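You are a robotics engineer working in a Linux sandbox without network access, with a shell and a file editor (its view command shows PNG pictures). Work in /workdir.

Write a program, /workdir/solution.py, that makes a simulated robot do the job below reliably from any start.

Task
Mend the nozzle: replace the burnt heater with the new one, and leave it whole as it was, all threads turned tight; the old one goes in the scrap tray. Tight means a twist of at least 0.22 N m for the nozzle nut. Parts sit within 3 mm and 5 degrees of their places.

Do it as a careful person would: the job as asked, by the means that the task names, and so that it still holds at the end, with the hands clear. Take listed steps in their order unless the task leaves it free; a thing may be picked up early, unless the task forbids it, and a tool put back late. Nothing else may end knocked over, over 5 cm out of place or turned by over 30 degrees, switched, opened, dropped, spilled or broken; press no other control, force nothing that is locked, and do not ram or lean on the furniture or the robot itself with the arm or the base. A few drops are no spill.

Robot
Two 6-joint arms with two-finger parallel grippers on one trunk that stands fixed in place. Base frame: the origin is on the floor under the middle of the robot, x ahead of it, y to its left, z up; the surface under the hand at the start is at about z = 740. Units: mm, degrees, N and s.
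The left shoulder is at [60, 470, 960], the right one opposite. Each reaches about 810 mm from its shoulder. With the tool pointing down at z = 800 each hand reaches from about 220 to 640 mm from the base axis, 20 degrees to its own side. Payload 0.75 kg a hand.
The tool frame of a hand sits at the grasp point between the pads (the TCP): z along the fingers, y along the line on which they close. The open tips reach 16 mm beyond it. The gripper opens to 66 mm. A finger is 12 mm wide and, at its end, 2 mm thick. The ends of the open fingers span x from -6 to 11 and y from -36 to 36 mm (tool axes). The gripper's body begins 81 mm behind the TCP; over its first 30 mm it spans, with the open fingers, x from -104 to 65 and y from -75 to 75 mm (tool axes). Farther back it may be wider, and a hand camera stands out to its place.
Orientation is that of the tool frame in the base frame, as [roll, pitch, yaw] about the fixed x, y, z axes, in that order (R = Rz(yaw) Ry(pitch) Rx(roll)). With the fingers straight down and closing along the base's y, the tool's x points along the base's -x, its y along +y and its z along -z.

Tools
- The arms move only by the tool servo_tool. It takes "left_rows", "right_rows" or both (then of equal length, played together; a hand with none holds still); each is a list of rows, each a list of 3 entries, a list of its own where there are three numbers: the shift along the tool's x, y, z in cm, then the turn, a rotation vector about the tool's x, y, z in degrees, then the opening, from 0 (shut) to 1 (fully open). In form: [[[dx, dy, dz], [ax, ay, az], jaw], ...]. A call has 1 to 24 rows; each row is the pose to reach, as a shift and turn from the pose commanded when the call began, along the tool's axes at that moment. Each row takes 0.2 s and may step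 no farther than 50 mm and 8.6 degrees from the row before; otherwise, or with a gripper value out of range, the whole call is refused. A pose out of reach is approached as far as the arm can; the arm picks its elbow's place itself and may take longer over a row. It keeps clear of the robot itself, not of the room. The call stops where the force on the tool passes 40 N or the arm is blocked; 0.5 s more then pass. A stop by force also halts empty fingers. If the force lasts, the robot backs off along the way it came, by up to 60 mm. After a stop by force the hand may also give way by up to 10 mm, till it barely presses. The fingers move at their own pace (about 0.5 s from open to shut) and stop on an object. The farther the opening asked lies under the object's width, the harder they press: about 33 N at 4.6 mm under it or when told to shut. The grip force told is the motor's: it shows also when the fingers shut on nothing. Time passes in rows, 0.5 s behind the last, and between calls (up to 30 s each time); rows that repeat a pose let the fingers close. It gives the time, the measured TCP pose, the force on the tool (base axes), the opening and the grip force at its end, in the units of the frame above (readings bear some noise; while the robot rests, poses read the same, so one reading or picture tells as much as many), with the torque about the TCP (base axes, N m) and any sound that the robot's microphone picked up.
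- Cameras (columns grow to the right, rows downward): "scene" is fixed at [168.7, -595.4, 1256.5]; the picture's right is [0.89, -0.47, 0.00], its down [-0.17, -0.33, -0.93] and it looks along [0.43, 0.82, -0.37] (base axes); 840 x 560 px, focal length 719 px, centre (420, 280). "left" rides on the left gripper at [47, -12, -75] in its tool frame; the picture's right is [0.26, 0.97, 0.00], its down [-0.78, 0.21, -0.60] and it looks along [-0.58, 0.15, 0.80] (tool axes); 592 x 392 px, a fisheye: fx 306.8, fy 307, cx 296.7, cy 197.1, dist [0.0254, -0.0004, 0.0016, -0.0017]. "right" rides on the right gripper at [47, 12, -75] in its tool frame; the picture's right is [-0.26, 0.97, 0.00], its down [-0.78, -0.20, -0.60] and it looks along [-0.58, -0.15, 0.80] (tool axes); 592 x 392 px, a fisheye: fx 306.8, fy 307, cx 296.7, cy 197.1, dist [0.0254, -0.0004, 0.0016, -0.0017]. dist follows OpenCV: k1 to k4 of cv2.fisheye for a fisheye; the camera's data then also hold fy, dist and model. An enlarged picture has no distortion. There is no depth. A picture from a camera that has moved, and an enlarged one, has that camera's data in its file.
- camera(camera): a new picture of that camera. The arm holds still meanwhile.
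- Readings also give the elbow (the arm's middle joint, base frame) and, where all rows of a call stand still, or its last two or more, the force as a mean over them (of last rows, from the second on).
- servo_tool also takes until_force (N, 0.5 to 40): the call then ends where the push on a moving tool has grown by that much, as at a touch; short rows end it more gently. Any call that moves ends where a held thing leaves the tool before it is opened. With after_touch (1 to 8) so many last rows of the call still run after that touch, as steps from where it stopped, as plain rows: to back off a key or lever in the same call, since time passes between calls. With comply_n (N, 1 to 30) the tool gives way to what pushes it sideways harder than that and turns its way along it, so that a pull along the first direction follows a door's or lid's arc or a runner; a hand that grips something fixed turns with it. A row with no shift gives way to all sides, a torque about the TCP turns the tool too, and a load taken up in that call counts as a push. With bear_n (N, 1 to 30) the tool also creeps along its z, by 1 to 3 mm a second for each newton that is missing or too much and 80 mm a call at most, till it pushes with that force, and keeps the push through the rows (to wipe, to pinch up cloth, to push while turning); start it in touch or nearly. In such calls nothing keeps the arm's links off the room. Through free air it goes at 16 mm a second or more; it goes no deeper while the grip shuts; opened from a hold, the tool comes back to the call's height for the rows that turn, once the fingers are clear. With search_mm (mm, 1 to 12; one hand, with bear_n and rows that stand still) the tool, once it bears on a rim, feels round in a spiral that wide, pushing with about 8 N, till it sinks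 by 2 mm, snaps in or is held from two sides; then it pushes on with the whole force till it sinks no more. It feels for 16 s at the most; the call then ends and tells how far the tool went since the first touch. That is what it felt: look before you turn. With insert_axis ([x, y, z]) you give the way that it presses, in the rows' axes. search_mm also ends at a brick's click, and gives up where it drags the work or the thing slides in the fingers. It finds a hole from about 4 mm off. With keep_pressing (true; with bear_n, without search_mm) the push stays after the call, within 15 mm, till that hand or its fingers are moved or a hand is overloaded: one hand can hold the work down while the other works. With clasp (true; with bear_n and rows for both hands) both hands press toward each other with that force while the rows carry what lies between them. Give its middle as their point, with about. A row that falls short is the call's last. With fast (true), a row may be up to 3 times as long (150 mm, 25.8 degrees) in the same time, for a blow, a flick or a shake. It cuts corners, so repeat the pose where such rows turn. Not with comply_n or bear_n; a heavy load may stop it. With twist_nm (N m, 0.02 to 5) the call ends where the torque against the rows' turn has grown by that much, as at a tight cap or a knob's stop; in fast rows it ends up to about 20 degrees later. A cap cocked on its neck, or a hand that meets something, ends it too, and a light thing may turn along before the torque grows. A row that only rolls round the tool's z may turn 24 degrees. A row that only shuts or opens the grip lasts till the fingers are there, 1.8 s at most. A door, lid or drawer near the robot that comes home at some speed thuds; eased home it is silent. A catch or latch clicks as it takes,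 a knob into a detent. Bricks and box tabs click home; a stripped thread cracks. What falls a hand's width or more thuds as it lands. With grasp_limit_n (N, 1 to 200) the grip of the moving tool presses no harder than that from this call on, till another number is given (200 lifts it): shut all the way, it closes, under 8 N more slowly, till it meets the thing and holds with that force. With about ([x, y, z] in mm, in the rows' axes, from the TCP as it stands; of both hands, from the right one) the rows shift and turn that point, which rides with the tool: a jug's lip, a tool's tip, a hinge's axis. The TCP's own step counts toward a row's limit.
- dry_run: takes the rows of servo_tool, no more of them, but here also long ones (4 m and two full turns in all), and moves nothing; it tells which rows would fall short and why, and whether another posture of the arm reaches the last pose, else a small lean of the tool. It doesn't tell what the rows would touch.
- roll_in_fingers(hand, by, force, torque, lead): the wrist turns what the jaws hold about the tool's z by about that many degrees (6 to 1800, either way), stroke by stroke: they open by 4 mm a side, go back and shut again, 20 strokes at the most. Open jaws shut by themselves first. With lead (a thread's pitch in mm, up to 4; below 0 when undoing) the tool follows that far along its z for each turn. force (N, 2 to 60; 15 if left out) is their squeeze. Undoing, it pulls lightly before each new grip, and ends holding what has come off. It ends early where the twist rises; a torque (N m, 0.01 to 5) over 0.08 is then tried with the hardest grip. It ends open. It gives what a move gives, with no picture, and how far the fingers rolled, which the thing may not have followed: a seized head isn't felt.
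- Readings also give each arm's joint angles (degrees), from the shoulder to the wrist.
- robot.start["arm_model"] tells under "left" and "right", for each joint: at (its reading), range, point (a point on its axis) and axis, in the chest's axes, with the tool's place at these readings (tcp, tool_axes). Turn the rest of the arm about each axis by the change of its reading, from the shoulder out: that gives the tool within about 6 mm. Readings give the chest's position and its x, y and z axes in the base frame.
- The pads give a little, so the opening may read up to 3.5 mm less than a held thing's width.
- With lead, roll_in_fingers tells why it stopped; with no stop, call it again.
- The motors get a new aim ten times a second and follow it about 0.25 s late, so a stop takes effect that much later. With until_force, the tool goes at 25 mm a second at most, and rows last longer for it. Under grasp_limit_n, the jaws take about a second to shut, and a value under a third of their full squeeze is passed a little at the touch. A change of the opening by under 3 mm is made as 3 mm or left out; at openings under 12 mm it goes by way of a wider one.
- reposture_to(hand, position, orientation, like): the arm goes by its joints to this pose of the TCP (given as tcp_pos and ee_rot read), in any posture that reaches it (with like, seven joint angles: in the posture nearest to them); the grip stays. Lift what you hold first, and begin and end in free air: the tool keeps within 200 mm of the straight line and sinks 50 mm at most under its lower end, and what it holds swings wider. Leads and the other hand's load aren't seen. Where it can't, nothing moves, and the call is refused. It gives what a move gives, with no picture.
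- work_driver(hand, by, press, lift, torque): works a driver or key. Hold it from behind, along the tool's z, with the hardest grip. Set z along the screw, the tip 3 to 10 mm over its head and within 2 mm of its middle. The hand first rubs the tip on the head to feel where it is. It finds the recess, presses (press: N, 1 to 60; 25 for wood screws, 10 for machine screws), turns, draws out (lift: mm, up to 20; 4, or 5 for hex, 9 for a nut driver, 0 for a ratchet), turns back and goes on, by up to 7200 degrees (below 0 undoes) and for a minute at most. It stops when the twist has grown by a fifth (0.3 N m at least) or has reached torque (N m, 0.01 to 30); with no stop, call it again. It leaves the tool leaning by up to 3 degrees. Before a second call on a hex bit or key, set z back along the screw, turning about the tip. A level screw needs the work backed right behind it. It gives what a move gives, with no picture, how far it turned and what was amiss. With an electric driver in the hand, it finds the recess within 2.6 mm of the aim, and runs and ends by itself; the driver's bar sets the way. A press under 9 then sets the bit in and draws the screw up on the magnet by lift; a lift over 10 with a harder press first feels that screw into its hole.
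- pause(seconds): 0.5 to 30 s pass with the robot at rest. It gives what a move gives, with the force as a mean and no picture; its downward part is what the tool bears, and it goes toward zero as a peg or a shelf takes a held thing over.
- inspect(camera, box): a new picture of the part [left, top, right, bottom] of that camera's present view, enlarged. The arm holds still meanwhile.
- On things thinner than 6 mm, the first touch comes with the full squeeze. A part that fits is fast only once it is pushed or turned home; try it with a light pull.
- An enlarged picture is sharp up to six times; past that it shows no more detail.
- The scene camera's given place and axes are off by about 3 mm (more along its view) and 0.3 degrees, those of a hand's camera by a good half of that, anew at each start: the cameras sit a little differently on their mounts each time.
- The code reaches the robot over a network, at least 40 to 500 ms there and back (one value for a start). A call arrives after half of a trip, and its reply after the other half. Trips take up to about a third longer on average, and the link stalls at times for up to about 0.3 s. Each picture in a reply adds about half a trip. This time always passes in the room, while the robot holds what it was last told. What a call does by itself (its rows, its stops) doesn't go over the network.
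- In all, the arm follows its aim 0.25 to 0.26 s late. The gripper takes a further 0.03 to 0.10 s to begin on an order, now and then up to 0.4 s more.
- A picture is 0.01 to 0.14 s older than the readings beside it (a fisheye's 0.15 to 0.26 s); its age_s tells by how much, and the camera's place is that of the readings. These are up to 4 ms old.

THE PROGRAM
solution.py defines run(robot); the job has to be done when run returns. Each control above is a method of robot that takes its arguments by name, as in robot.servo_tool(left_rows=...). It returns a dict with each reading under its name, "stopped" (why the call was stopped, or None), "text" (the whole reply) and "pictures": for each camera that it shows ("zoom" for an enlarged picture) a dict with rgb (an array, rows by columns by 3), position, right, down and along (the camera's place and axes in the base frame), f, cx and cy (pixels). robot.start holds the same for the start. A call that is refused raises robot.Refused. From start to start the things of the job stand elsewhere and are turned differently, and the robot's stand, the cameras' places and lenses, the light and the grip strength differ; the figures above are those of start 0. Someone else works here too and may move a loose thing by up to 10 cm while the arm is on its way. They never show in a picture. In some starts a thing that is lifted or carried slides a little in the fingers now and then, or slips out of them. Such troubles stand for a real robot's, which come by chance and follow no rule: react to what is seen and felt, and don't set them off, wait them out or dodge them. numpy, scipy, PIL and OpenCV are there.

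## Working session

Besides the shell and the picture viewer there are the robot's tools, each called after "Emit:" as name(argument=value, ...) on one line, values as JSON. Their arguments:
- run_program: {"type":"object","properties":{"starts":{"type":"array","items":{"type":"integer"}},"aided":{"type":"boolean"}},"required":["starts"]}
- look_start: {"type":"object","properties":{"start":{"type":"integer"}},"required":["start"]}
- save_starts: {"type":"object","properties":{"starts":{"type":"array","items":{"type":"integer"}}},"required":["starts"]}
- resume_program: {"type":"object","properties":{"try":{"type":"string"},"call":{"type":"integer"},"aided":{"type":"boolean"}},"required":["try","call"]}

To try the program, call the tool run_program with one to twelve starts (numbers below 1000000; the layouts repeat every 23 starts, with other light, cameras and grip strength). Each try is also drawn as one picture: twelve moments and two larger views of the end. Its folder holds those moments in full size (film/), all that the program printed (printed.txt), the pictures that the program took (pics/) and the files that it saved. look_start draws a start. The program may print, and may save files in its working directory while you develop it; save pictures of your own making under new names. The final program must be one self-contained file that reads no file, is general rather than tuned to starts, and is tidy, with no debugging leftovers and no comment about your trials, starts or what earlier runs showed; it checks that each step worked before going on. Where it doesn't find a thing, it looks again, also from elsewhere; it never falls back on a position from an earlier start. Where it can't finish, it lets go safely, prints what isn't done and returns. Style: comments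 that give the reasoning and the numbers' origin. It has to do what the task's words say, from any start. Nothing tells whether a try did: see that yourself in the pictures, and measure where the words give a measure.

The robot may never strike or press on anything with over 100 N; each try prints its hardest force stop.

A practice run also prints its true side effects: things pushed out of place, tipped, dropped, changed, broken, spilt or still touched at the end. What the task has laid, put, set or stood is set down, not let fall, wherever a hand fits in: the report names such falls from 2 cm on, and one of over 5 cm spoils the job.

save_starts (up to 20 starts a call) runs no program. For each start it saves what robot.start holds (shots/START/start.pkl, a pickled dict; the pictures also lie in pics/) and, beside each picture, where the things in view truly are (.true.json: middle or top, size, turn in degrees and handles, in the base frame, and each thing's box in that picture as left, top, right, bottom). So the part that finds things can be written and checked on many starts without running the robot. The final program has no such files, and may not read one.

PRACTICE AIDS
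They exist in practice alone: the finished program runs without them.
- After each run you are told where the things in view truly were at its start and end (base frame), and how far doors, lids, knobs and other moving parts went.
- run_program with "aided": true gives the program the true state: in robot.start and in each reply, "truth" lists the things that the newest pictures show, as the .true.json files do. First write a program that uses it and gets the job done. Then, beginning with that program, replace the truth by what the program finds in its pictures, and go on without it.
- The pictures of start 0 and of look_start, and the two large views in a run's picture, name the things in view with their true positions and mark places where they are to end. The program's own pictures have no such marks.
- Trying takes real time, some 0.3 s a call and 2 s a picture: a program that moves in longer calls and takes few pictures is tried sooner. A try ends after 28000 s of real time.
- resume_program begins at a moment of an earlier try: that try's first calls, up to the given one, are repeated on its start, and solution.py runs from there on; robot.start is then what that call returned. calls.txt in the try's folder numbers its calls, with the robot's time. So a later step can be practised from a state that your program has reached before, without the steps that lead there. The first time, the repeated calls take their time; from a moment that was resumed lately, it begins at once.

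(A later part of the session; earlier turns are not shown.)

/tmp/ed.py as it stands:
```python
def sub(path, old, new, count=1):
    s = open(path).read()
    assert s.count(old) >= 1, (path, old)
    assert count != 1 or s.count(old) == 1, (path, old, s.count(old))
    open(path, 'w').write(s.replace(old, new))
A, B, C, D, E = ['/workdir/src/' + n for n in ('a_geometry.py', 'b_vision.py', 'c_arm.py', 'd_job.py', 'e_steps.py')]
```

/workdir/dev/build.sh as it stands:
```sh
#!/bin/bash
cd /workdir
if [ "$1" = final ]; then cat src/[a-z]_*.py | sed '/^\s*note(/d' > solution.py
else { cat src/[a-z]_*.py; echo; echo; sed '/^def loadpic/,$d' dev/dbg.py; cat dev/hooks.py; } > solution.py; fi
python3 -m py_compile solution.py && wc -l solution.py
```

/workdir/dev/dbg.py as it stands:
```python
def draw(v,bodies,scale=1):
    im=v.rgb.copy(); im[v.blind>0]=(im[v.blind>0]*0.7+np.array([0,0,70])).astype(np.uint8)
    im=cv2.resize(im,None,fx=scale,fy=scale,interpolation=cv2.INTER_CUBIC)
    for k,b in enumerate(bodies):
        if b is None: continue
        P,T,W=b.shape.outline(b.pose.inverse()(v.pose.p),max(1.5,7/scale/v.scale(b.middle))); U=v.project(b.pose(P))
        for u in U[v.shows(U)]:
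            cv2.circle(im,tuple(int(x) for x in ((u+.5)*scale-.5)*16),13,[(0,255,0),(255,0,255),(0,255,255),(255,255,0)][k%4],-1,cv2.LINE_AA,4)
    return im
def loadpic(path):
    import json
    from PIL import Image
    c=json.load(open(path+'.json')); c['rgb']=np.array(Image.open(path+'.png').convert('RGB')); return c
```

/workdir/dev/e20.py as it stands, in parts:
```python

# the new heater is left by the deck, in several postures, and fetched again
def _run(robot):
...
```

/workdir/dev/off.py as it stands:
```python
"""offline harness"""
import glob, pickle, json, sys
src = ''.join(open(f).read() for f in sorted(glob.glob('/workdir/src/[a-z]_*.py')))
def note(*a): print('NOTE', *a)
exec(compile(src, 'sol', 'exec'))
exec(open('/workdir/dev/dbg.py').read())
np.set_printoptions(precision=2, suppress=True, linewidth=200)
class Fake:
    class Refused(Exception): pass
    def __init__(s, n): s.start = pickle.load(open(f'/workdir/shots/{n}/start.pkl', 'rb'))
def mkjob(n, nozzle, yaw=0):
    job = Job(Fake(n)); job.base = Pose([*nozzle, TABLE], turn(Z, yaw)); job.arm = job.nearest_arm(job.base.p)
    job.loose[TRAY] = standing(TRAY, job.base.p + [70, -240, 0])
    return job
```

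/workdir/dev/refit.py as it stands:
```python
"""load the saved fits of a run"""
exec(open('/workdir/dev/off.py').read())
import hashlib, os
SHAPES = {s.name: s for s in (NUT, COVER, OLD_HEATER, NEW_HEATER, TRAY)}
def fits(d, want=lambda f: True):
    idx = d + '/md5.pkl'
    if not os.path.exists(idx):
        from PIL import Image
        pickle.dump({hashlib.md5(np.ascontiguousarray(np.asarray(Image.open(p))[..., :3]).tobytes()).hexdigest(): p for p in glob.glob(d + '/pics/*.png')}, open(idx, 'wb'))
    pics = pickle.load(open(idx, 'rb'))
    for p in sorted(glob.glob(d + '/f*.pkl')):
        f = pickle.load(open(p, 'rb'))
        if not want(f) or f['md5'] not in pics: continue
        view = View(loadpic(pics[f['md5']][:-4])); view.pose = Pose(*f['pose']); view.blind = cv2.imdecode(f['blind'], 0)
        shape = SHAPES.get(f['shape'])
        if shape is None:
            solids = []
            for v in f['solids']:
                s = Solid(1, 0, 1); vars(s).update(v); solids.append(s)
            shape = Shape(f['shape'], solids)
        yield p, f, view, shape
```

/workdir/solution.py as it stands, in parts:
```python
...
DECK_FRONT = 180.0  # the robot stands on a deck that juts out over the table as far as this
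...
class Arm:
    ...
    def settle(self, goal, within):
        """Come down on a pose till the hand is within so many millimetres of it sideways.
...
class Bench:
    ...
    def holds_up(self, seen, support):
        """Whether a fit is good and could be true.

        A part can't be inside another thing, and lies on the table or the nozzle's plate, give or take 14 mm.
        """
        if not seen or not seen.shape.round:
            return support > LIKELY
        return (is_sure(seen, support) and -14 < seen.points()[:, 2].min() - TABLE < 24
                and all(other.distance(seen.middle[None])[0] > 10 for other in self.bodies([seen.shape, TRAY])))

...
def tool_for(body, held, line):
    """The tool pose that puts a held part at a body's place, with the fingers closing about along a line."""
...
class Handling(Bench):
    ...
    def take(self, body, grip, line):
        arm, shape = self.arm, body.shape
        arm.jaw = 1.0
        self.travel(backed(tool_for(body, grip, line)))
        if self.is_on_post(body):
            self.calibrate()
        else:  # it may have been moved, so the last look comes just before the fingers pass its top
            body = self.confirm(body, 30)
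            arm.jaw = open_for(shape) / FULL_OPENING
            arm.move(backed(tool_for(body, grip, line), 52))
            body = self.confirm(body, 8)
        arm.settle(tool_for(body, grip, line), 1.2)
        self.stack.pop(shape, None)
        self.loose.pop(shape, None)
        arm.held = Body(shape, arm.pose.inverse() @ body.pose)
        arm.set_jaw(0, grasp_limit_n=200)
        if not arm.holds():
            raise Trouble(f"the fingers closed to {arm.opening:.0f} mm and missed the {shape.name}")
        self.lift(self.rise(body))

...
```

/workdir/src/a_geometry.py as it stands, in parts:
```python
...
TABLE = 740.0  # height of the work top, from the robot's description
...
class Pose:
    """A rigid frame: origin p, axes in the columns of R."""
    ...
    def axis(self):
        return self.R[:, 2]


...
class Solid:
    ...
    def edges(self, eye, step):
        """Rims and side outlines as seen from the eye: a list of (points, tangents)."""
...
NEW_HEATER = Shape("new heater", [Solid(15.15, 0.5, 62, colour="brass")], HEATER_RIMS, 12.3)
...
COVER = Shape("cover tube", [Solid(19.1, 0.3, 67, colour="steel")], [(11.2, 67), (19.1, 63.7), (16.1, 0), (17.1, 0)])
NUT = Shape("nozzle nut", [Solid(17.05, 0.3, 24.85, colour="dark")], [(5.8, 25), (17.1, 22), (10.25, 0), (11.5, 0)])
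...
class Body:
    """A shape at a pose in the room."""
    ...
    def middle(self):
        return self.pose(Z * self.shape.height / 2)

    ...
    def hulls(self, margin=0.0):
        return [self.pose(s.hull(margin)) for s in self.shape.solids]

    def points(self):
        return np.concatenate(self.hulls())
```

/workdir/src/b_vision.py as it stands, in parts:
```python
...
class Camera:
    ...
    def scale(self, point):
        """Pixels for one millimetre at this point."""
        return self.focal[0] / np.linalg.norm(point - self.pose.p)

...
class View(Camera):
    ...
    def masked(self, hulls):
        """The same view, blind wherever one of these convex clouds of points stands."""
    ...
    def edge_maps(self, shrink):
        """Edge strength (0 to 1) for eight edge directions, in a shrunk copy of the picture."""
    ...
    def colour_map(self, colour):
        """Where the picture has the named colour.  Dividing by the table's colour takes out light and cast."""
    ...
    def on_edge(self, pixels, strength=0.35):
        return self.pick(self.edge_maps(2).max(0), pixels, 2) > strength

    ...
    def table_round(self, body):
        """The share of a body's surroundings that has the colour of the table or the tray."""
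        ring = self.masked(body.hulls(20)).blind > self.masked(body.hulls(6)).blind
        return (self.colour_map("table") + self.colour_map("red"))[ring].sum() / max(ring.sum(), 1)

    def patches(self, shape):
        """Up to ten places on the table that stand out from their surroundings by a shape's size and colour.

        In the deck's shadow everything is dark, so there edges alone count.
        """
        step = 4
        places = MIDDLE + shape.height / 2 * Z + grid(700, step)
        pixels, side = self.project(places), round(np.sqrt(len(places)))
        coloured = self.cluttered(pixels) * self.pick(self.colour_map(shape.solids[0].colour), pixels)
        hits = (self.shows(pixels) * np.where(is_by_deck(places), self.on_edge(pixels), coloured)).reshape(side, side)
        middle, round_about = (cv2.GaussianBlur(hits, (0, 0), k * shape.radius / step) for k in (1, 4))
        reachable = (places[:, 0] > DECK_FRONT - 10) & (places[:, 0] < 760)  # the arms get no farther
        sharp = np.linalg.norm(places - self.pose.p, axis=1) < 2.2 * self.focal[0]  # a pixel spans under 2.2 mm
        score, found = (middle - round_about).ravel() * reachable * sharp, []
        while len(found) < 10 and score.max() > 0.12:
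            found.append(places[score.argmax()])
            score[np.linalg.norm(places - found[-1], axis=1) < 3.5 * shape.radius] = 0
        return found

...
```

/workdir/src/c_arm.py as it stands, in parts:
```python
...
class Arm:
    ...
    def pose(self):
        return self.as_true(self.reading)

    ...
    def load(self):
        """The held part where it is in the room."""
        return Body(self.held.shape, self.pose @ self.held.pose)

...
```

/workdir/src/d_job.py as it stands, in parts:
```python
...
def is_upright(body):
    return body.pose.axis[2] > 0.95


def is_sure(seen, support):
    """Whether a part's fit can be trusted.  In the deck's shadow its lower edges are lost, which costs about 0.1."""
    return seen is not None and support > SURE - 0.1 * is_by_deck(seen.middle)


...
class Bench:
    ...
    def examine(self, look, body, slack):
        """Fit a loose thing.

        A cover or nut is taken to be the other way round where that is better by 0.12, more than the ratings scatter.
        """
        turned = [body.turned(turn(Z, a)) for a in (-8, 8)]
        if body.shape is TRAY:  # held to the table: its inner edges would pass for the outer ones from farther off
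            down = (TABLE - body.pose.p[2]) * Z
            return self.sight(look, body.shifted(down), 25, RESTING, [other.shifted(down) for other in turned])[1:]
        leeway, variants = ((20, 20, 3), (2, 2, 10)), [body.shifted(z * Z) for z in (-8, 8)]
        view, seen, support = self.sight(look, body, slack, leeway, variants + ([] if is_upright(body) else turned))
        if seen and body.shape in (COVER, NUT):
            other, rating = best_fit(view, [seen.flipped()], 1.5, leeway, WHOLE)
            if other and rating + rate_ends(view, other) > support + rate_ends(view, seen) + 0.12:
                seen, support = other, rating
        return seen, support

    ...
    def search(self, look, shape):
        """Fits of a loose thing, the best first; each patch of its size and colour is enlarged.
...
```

```bash
cd /workdir; cat > /tmp/q.py <<'EOF'
exec(open('/workdir/dev/refit.py').read())
def want(f):
    return f['shape'] == 'new heater' and f['who'] == 'sight<examine' and f['result'][2] > 0.40 and abs(f['result'][1][2, 2]) < 0.5
for d in sorted(glob.glob('/workdir/runs/0[23]*_start*')):
    if not glob.glob(d + '/f*.pkl'): continue
    for p, f, view, shape in fits(d, want):
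        body = Body(shape, Pose(*f['result'][:2]))
        inner = view.masked(body.hulls(-3)).blind > view.blind
        e = view.edge_maps(2).max(0); e = cv2.resize(e, tuple(int(v) for v in view.size))
        ring = view.masked(body.hulls(12)).blind > view.masked(body.hulls(3)).blind
        print(p[14:], f"{f['result'][2]:.2f}", body.middle.round(), 'scale %.1f' % view.scale(body.middle), 'edge %.2f' % (e[inner] > 0.35).mean(), 'brass %.2f' % view.colour_map('brass')[ring].mean(), 'table %.2f' % view.table_round(body))
EOF
python3 /tmp/q.py > /tmp/q.txt; wc -l /tmp/q.txt; python3 - <<'EOF'
import re
L = open('/tmp/q.txt').read().strip().split('\n')
rows = [(float(re.search(r'edge (\S+)', l).group(1)), float(re.search(r'brass (\S+)', l).group(1)), l) for l in L if 'edge' in l]
for e, b, l in sorted(rows)[:45]: print(l)
print()
for e, b, l in sorted(rows, key=lambda r: -r[1])[:25]: print(l)
EOF
```

```text
218 /tmp/q.txt
026_start191/f189.pkl 0.49 [581. 223. 746.] scale 3.9 edge 0.07 brass 0.22 table 0.84
025_start186/f033.pkl 0.41 [590. 264. 741.] scale 4.4 edge 0.07 brass 0.27 table 0.76
026_start186/f034.pkl 0.41 [591. 264. 741.] scale 4.5 edge 0.07 brass 0.27 table 0.76
025_start178/f040.pkl 0.51 [564. 261. 737.] scale 4.3 edge 0.08 brass 0.22 table 0.81
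025_start186/f061.pkl 0.49 [563. 264. 744.] scale 4.8 edge 0.08 brass 0.23 table 0.80
026_start186/f062.pkl 0.50 [564. 263. 744.] scale 4.9 edge 0.08 brass 0.23 table 0.80
038_start233/f129.pkl 0.51 [570. 465. 743.] scale 4.8 edge 0.09 brass 0.24 table 0.80
022_start171/f045.pkl 0.44 [615. 527. 753.] scale 4.4 edge 0.09 brass 0.27 table 0.67
029_start230/f010.pkl 0.52 [536. 493. 773.] scale 8.8 edge 0.11 brass 0.00 table 0.99
038_start233/f134.pkl 0.55 [566. 466. 741.] scale 4.1 edge 0.11 brass 0.23 table 0.80
020_start102/f005.pkl 0.53 [630. 507. 759.] scale 7.2 edge 0.12 brass 0.00 table 0.99
021_start125/f005.pkl 0.46 [611. 492. 755.] scale 8.2 edge 0.12 brass 0.01 table 0.99
021_start125/f007.pkl 0.46 [612. 496. 754.] scale 8.1 edge 0.12 brass 0.01 table 0.99
021_start125/f011.pkl 0.46 [611. 494. 754.] scale 8.2 edge 0.12 brass 0.01 table 0.99
025_start169/f072.pkl 0.43 [560. 264. 761.] scale 3.3 edge 0.12 brass 0.22 table 0.81
020_start101/f009.pkl 0.51 [563. 470. 761.] scale 6.5 edge 0.14 brass 0.00 table 0.82
021_start148/f005.pkl 0.41 [619. 487. 758.] scale 7.1 edge 0.16 brass 0.17 table 0.72
022_start171/f071.pkl 0.43 [637. 526. 752.] scale 5.0 edge 0.16 brass 0.22 table 0.77
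026_start185/f007.pkl 0.41 [566. 477. 749.] scale 6.8 edge 0.19 brass 0.13 table 0.95
026_start180/f005.pkl 0.51 [556. 514. 765.] scale 7.9 edge 0.24 brass 0.01 table 0.77
038_start233/f036.pkl 0.73 [240.  -9. 759.] scale 6.6 edge 0.42 brass 0.00 table 0.56
023_start168/f009.pkl 0.42 [571. 149. 756.] scale 7.8 edge 0.44 brass 0.23 table 0.63
029_start234/f009.pkl 0.42 [626. 174. 771.] scale 7.8 edge 0.45 brass 0.01 table 1.00
026_start176/f005.pkl 0.40 [406. 142. 759.] scale 6.6 edge 0.46 brass 0.11 table 0.84
029_start230/f006.pkl 0.41 [634. 267. 749.] scale 7.1 edge 0.48 brass 0.18 table 0.66
022_start163/f009.pkl 0.44 [556.  38. 763.] scale 5.9 edge 0.50 brass 0.00 table 1.00
023_start163/f009.pkl 0.45 [555.  39. 764.] scale 5.9 edge 0.50 brass 0.00 table 1.00
024_start163/f009.pkl 0.44 [556.  38. 763.] scale 5.9 edge 0.50 brass 0.00 table 1.00
025_start192/f058.pkl 0.63 [ 373. -296.  751.] scale 6.5 edge 0.52 brass 0.00 table 0.97
020_start108/f005.pkl 0.42 [593. 275. 764.] scale 6.9 edge 0.52 brass 0.11 table 0.94
038_start233/f035.pkl 0.65 [240. -11. 759.] scale 4.3 edge 0.53 brass 0.00 table 0.72
025_start192/f079.pkl 0.68 [436.  95. 756.] scale 6.5 edge 0.54 brass 0.00 table 0.98
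025_start186/f076.pkl 0.69 [436.  41. 752.] scale 6.6 edge 0.55 brass 0.00 table 0.95
026_start186/f077.pkl 0.68 [436.  35. 751.] scale 6.5 edge 0.55 brass 0.00 table 0.95
038_start237/f110.pkl 0.65 [203. 350. 757.] scale 6.6 edge 0.55 brass 0.00 table 0.42
025_start171/f055.pkl 0.70 [543. 293. 758.] scale 6.5 edge 0.56 brass 0.00 table 0.92
022_start171/f061.pkl 0.63 [446. 335. 758.] scale 5.5 edge 0.57 brass 0.00 table 1.00
026_start191/f191.pkl 0.71 [265.  15. 759.] scale 5.6 edge 0.58 brass 0.00 table 0.57
038_start231/f063.pkl 0.65 [283. 278. 753.] scale 6.1 edge 0.58 brass 0.00 table 1.00
038_start231/f051.pkl 0.58 [284. 279. 755.] scale 6.0 edge 0.59 brass 0.00 table 0.99
022_start171/f081.pkl 0.68 [357.  85. 764.] scale 6.5 edge 0.60 brass 0.00 table 0.99
022_start171/f100.pkl 0.63 [381. 441. 757.] scale 4.1 edge 0.60 brass 0.00 table 1.00
025_start192/f050.pkl 0.60 [360. -67. 755.] scale 5.3 edge 0.61 brass 0.00 table 0.96
026_start186/f075.pkl 0.62 [434.  34. 752.] scale 4.7 edge 0.61 brass 0.00 table 0.99
026_start191/f199.pkl 0.51 [351.  93. 756.] scale 5.5 edge 0.61 brass 0.00 table 0.99

022_start171/f045.pkl 0.44 [615. 527. 753.] scale 4.4 edge 0.09 brass 0.27 table 0.67
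025_start186/f033.pkl 0.41 [590. 264. 741.] scale 4.4 edge 0.07 brass 0.27 table 0.76
026_start186/f034.pkl 0.41 [591. 264. 741.] scale 4.5 edge 0.07 brass 0.27 table 0.76
038_start233/f129.pkl 0.51 [570. 465. 743.] scale 4.8 edge 0.09 brass 0.24 table 0.80
023_start168/f009.pkl 0.42 [571. 149. 756.] scale 7.8 edge 0.44 brass 0.23 table 0.63
025_start186/f061.pkl 0.49 [563. 264. 744.] scale 4.8 edge 0.08 brass 0.23 table 0.80
026_start186/f062.pkl 0.50 [564. 263. 744.] scale 4.9 edge 0.08 brass 0.23 table 0.80
038_start233/f134.pkl 0.55 [566. 466. 741.] scale 4.1 edge 0.11 brass 0.23 table 0.80
022_start171/f071.pkl 0.43 [637. 526. 752.] scale 5.0 edge 0.16 brass 0.22 table 0.77
025_start169/f072.pkl 0.43 [560. 264. 761.] scale 3.3 edge 0.12 brass 0.22 table 0.81
025_start178/f040.pkl 0.51 [564. 261. 737.] scale 4.3 edge 0.08 brass 0.22 table 0.81
026_start191/f189.pkl 0.49 [581. 223. 746.] scale 3.9 edge 0.07 brass 0.22 table 0.84
029_start230/f006.pkl 0.41 [634. 267. 749.] scale 7.1 edge 0.48 brass 0.18 table 0.66
021_start148/f005.pkl 0.41 [619. 487. 758.] scale 7.1 edge 0.16 brass 0.17 table 0.72
029_start240/f047.pkl 0.56 [378. 178. 754.] scale 6.6 edge 0.79 brass 0.14 table 0.64
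026_start185/f007.pkl 0.41 [566. 477. 749.] scale 6.8 edge 0.19 brass 0.13 table 0.95
029_start240/f046.pkl 0.58 [378. 179. 754.] scale 4.2 edge 0.88 brass 0.13 table 0.68
020_start108/f005.pkl 0.42 [593. 275. 764.] scale 6.9 edge 0.52 brass 0.11 table 0.94
026_start176/f005.pkl 0.40 [406. 142. 759.] scale 6.6 edge 0.46 brass 0.11 table 0.84
022_start171/f054.pkl 0.66 [428. 498. 758.] scale 3.8 edge 0.68 brass 0.03 table 0.84
021_start125/f005.pkl 0.46 [611. 492. 755.] scale 8.2 edge 0.12 brass 0.01 table 0.99
021_start125/f007.pkl 0.46 [612. 496. 754.] scale 8.1 edge 0.12 brass 0.01 table 0.99
021_start125/f011.pkl 0.46 [611. 494. 754.] scale 8.2 edge 0.12 brass 0.01 table 0.99
022_start171/f055.pkl 0.66 [430. 502. 756.] scale 3.7 edge 0.80 brass 0.01 table 0.90
022_start171/f056.pkl 0.62 [430. 498. 756.] scale 4.2 edge 0.76 brass 0.01 table 0.86
```

```bash
cd /workdir; python3 - <<'EOF'
exec(open('/tmp/ed.py').read())
sub(B, '''    def patches(self, shape):''', '''    def edges_on(self, body):
        """The share of a body's visible surface, but for its outline, that lies on edges."""
        rows, columns = np.nonzero(self.masked(body.hulls(-3)).blind > self.blind)
        return self.on_edge(np.c_[columns, rows]).sum() / max(len(rows), 1)

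    def patches(self, shape):''')
sub(D, '''        if seen and body.shape in (COVER, NUT):
''', '''        if seen and body.shape is NEW_HEATER and not is_upright(seen) and view.edges_on(seen) < 0.3:
            return None, 0.0  # a block of wood has a like colour and outline, but the windings cover half with edges
        if seen and body.shape in (COVER, NUT):
''')
EOF
cat > /tmp/q2.py <<'EOF'
exec(open('/workdir/dev/refit.py').read())
# phantoms of the other parts: sure fits of lying parts near the tip holder, the core, or on the deck
import re
def want(f):
    return f['shape'] in ('burnt heater', 'cover tube', 'nozzle nut') and f['who'] in ('sight<examine', 'examine<search', 'examine<find') and f['result'][2] > 0.38
for d in sorted(glob.glob('/workdir/runs/0[23]*_start*')):
    for p in sorted(glob.glob(d + '/f*.pkl')):
        f = pickle.load(open(p, 'rb'))
        if not want(f): continue
        b = Body(SHAPES[f['shape']], Pose(*f['result'][:2])); m = b.middle
        low = b.points()[:, 2].min() - TABLE
        if (f['result'][2] < 0.5 or m[0] > 620 or m[0] < 195) and -14 < low < 24 and is_sure(b, f['result'][2]): print(p[14:], f['shape'], f"{f['result'][2]:.2f}", m.round(), b.pose.axis.round(1))
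EOF
python3 /tmp/q2.py
```

```text
020_start104/f073.pkl nozzle nut 0.50 [345. 312. 752.] [ 0. -0. -1.]
022_start122/f055.pkl burnt heater 0.49 [ 483. -209.  772.] [ 1. -0. -0.]
022_start161/f075.pkl burnt heater 0.50 [ 708. -456.  784.] [ 0. -0.  1.]
022_start162/f075.pkl nozzle nut 0.49 [353. 197. 752.] [ 0.  -0.1 -1. ]
022_start163/f081.pkl cover tube 0.48 [713. -18. 761.] [ 0.2 -1.  -0. ]
022_start163/f087.pkl cover tube 0.48 [713. -18. 760.] [ 0.2 -1.  -0. ]
022_start163/f176.pkl nozzle nut 0.49 [ 438. -265.  753.] [ 0.  0. -1.]
022_start164/f030.pkl nozzle nut 0.49 [351. 221. 761.] [ 0.7 -0.7 -0. ]
022_start166/f063.pkl cover tube 0.60 [801. -78. 755.] [ 0.1  1.  -0.1]
022_start166/f064.pkl cover tube 0.51 [800. -80. 755.] [-0.1 -1.   0.1]
022_start166/f094.pkl cover tube 0.49 [305. 155. 764.] [-0.3  1.  -0. ]
022_start166/f102.pkl cover tube 0.49 [423. 281. 759.] [0.9 0.5 0. ]
025_start167/f117.pkl nozzle nut 0.49 [409. 331. 764.] [ 0.8  0.7 -0. ]
025_start169/f036.pkl cover tube 0.51 [ 677. -278.  768.] [-0.2 -1.   0.1]
025_start170/f055.pkl cover tube 0.41 [201. 117. 775.] [ 0.  0. -1.]
025_start170/f063.pkl cover tube 0.40 [201. 116. 774.] [ 0.  0. -1.]
025_start171/f194.pkl cover tube 0.50 [326. 202. 762.] [ 0.8 -0.6  0. ]
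025_start171/f232.pkl cover tube 0.49 [305.  97. 762.] [ 0.9 -0.3  0. ]
025_start191/f069.pkl cover tube 0.51 [ 730. -225.  746.] [-0.2  1.  -0. ]
025_start191/f070.pkl cover tube 0.55 [ 731. -224.  746.] [ 0.2 -1.   0. ]
025_start191/f075.pkl cover tube 0.48 [ 286. -410.  759.] [-0.7 -0.7 -0. ]
026_start175/f042.pkl cover tube 0.49 [469. 422. 761.] [ 0.4 -0.9  0. ]
026_start175/f093.pkl cover tube 0.48 [468. 422. 760.] [-0.4  0.9 -0. ]
026_start175/f104.pkl cover tube 0.50 [472. 424. 757.] [-0.4  0.9  0. ]
026_start177/f033.pkl cover tube 0.49 [469. 237. 755.] [-1.  -0.  -0.1]
026_start185/f077.pkl burnt heater 0.49 [ 546. -135.  771.] [-0. -0.  1.]
026_start185/f113.pkl nozzle nut 0.49 [453. 148. 746.] [ 0.   1.  -0.1]
026_start185/f117.pkl nozzle nut 0.49 [365. 215. 749.] [ 0. -0. -1.]
026_start191/f092.pkl cover tube 0.48 [ 278. -222.  755.] [ 0.6  0.8 -0. ]
026_start191/f101.pkl cover tube 0.50 [ 367. -136.  758.] [-0.   1.   0.1]
026_start191/f149.pkl cover tube 0.39 [ 218. -199.  759.] [-0.  1.  0.]
026_start191/f166.pkl cover tube 0.46 [ 222. -209.  754.] [ 0.2  1.  -0.2]
026_start191/f167.pkl cover tube 0.49 [ 216. -206.  761.] [-0.4 -0.8  0.4]
026_start191/f170.pkl cover tube 0.49 [ 382. -151.  755.] [ 0. -1. -0.]
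030_start242/f140.pkl nozzle nut 0.70 [849. 293. 752.] [0.2 0.  1. ]
030_start242/f141.pkl nozzle nut 0.48 [841. 295. 758.] [-0.3  0.  -1. ]
030_start242/f142.pkl nozzle nut 0.63 [828. 306. 758.] [ 0.4 -0.1  0.9]
030_start242/f143.pkl nozzle nut 0.51 [830. 305. 757.] [-0.4  0.1 -0.9]
030_start242/f526.pkl burnt heater 0.49 [460. 237. 761.] [ 0.   1.  -0.3]
030_start244/f051.pkl nozzle nut 0.48 [468. 155. 751.] [-0.  1. -0.]
030_start245/f091.pkl nozzle nut 0.48 [465. 158. 751.] [-0.   1.  -0.1]
030_start245/f141.pkl nozzle nut 0.49 [460. 155. 769.] [1. 0. 0.]
030_start245/f159.pkl nozzle nut 0.48 [464. 157. 764.] [-0. -1.  0.]
030_start245/f170.pkl nozzle nut 0.48 [516. 157. 759.] [ 0.  1. -0.]
030_start245/f197.pkl nozzle nut 0.49 [460. 154. 759.] [1. 0. 0.]
030_start245/f235.pkl nozzle nut 0.48 [459. 155. 769.] [1. 0. 0.]
030_start245/f308.pkl nozzle nut 0.49 [460. 155. 771.] [1. 0. 0.]
030_start245/f312.pkl nozzle nut 0.49 [460.  53. 757.] [ 1. -0.  0.]
030_start245/f324.pkl nozzle nut 0.50 [464. 159. 763.] [0. 1. 0.]
030_start245/f368.pkl nozzle nut 0.49 [466. 160. 750.] [ 0.  1. -0.]
030_start245/f385.pkl nozzle nut 0.49 [464. 158. 761.] [-0.   1.   0.1]
030_start245/f435.pkl nozzle nut 0.48 [465. 157. 752.] [-0. -1.  0.]
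030_start245/f466.pkl nozzle nut 0.48 [452. 132. 757.] [-0.8  0.  -0.6]
030_start245/f509.pkl nozzle nut 0.48 [460. 154. 758.] [1. 0. 0.]
030_start245/f510.pkl nozzle nut 0.50 [459. 155. 770.] [-1.   0.  -0.1]
030_start246/f104.pkl cover tube 0.50 [458. 234. 768.] [ 1.  -0.1  0.3]
030_start246/f132.pkl burnt heater 0.50 [452. 225. 757.] [ 0.   1.  -0.1]
030_start247/f025.pkl nozzle nut 0.50 [ 504. -294.  758.] [-0.1  1.   0. ]
030_start247/f026.pkl nozzle nut 0.49 [ 504. -294.  757.] [ 0.1 -1.  -0. ]
030_start247/f036.pkl nozzle nut 0.50 [ 503. -293.  758.] [ 0.1 -1.  -0. ]
030_start248/f331.pkl cover tube 0.50 [ 503. -494.  772.] [-0. -1.  0.]
030_start249/f124.pkl nozzle nut 0.48 [ 752. -612.  751.] [ 0.3  1.  -0. ]
030_start249/f128.pkl nozzle nut 0.50 [ 527. -463.  748.] [-0.  1.  0.]
030_start250/f302.pkl cover tube 0.48 [268. 279. 754.] [0.9 0.5 0. ]
030_start250/f324.pkl burnt heater 0.67 [771. 286. 751.] [ 0.2  1.  -0. ]
030_start250/f331.pkl burnt heater 0.49 [511. 189. 762.] [ 0.  1. -0.]
030_start250/f337.pkl burnt heater 0.71 [767. 289. 754.] [ 0.2  1.  -0. ]
030_start250/f373.pkl burnt heater 0.50 [512. 187. 751.] [0. 1. 0.]
030_start250/f381.pkl burnt heater 0.50 [512. 187. 750.] [0. 1. 0.]
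030_start250/f387.pkl burnt heater 0.66 [768. 287. 753.] [0.2 1.  0. ]
030_start250/f400.pkl burnt heater 0.70 [767. 288. 755.] [ 0.2  1.  -0. ]
030_start250/f404.pkl burnt heater 0.69 [772. 286. 750.] [0.2 1.  0. ]
030_start250/f411.pkl burnt heater 0.49 [510. 189. 763.] [ 0.  1. -0.]
030_start250/f417.pkl burnt heater 0.71 [766. 289. 755.] [ 0.2  1.  -0. ]
030_start250/f421.pkl burnt heater 0.42 [ 153. -241.  771.] [-0.1  1.  -0.2]
030_start250/f460.pkl burnt heater 0.50 [512. 187. 750.] [0. 1. 0.]
030_start250/f466.pkl burnt heater 0.66 [768. 286. 753.] [0.2 1.  0. ]
030_start250/f478.pkl burnt heater 0.70 [767. 288. 754.] [ 0.2  1.  -0. ]
030_start250/f482.pkl burnt heater 0.66 [769. 287. 754.] [ 0.2  1.  -0. ]
030_start250/f484.pkl burnt heater 0.49 [513. 189. 744.] [ 0.   1.  -0.1]
030_start250/f488.pkl burnt heater 0.49 [511. 189. 761.] [ 0.   1.  -0.1]
030_start250/f493.pkl burnt heater 0.70 [766. 289. 755.] [ 0.2  1.  -0. ]
030_start250/f513.pkl burnt heater 0.67 [769. 286. 754.] [0.2 1.  0. ]
030_start250/f515.pkl burnt heater 0.49 [511. 189. 748.] [ 0.   1.  -0.1]
030_start250/f524.pkl burnt heater 0.70 [767. 288. 754.] [ 0.2  1.  -0. ]
030_start250/f534.pkl burnt heater 0.53 [772. 286. 751.] [ 0.2  1.  -0. ]
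030_start250/f542.pkl burnt heater 0.68 [766. 289. 756.] [0.2 1.  0. ]
030_start250/f585.pkl burnt heater 0.39 [ 149. -249.  765.] [-0.  1. -0.]
030_start250/f607.pkl burnt heater 0.38 [143. -74. 745.] [-0.   1.  -0.1]
030_start250/f665.pkl burnt heater 0.42 [155.  33. 760.] [0. 1. 0.]
030_start250/f672.pkl burnt heater 0.42 [156.  23. 762.] [ 0.  1. -0.]
030_start250/f695.pkl burnt heater 0.64 [768. 281. 754.] [ 0.2  1.  -0. ]
030_start250/f709.pkl burnt heater 0.70 [766. 289. 755.] [0.2 1.  0. ]
030_start250/f730.pkl burnt heater 0.66 [769. 287. 754.] [ 0.2  1.  -0. ]
030_start250/f732.pkl burnt heater 0.49 [512. 189. 748.] [ 0.   1.  -0.1]
030_start250/f741.pkl burnt heater 0.71 [766. 289. 756.] [ 0.2  1.  -0. ]
030_start250/f761.pkl burnt heater 0.67 [769. 287. 754.] [0.2 1.  0. ]
030_start250/f763.pkl burnt heater 0.49 [511. 190. 760.] [ 0.   1.  -0.1]
030_start250/f767.pkl burnt heater 0.49 [512. 189. 744.] [ 0.   1.  -0.1]
030_start250/f771.pkl burnt heater 0.71 [767. 289. 755.] [ 0.2  1.  -0. ]
030_start250/f790.pkl burnt heater 0.66 [768. 286. 754.] [0.2 1.  0. ]
030_start250/f802.pkl burnt heater 0.71 [767. 288. 756.] [ 0.2  1.  -0. ]
030_start250/f806.pkl burnt heater 0.68 [769. 287. 754.] [0.2 1.  0. ]
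030_start250/f808.pkl burnt heater 0.50 [512. 189. 744.] [ 0.   1.  -0.1]
030_start250/f814.pkl burnt heater 0.70 [767. 289. 755.] [ 0.2  1.  -0. ]
030_start250/f831.pkl burnt heater 0.67 [769. 287. 754.] [0.2 1.  0. ]
030_start250/f833.pkl burnt heater 0.48 [510. 190. 764.] [ 0.   1.  -0.1]
030_start250/f835.pkl burnt heater 0.48 [510. 190. 765.] [ 0.   1.  -0.1]
030_start250/f843.pkl burnt heater 0.70 [767. 288. 755.] [ 0.2  1.  -0. ]
030_start250/f849.pkl burnt heater 0.68 [772. 286. 751.] [0.2 1.  0. ]
030_start250/f859.pkl burnt heater 0.69 [766. 289. 755.] [ 0.2  1.  -0. ]
030_start252/f064.pkl nozzle nut 0.42 [ 225. -746.  762.] [1. 0. 0.]
030_start252/f065.pkl nozzle nut 0.45 [ 222. -748.  767.] [-1. -0. -0.]
030_start252/f338.pkl cover tube 0.48 [471. 150. 776.] [1.  0.  0.1]
030_start252/f343.pkl cover tube 0.48 [487. 104. 767.] [-1.  -0.  -0.2]
035_start274/f019.pkl nozzle nut 0.41 [211. 127. 756.] [-0.2  1.   0. ]
035_start274/f034.pkl nozzle nut 0.49 [207. 122. 761.] [ 0.2 -1.  -0. ]
035_start274/f053.pkl nozzle nut 0.50 [221. 130. 754.] [-0.2  1.   0. ]
036_start280/f025.pkl nozzle nut 0.49 [299. 238. 750.] [ 0.  0. -1.]
036_start280/f031.pkl cover tube 0.41 [205.  -4. 753.] [ 0.5 -0.9 -0. ]
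036_start280/f335.pkl cover tube 0.38 [151. 667. 772.] [ 0.1 -0.4 -0.9]
037_start280/f027.pkl nozzle nut 0.49 [299. 238. 750.] [ 0.  0. -1.]
037_start280/f032.pkl cover tube 0.45 [206.  -7. 753.] [ 0.4 -0.9 -0.1]
```

```bash
cd /workdir; python3 - <<'EOF'
exec(open('/tmp/ed.py').read())
sub(D, '''        A part can't be inside another thing, and lies on the table or the nozzle's plate, give or take 14 mm.
''', '''        A part can't be inside another thing, doesn't show under the deck, and lies on the table or the
        nozzle's plate, give or take 14 mm.
''')
sub(D, '''        return (is_sure(seen, support) and -14 < seen.points()[:, 2].min() - TABLE < 24
''', '''        return (is_sure(seen, support) and -14 < seen.points()[:, 2].min() - TABLE < 24 and seen.middle[0] > DECK_FRONT
''')
sub(E, '''        arm.settle(tool_for(body, grip, line), 1.2)
        self.stack.pop(shape, None)
        self.loose.pop(shape, None)
''', '''        self.loose.pop(shape, None)  # if the fingers meet something now, it is looked for anew
        arm.settle(tool_for(body, grip, line), 1.2)
        self.stack.pop(shape, None)
''')
EOF
dev/build.sh final; python3 dev/lint.py; awk 'length > 120' solution.py | head; rm -rf /tmp/src_039; cp -r src /tmp/src_039; dev/build.sh; cat dev/e13.py >> solution.py
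```

```text
1937 solution.py
unused def run
2020 solution.py
```

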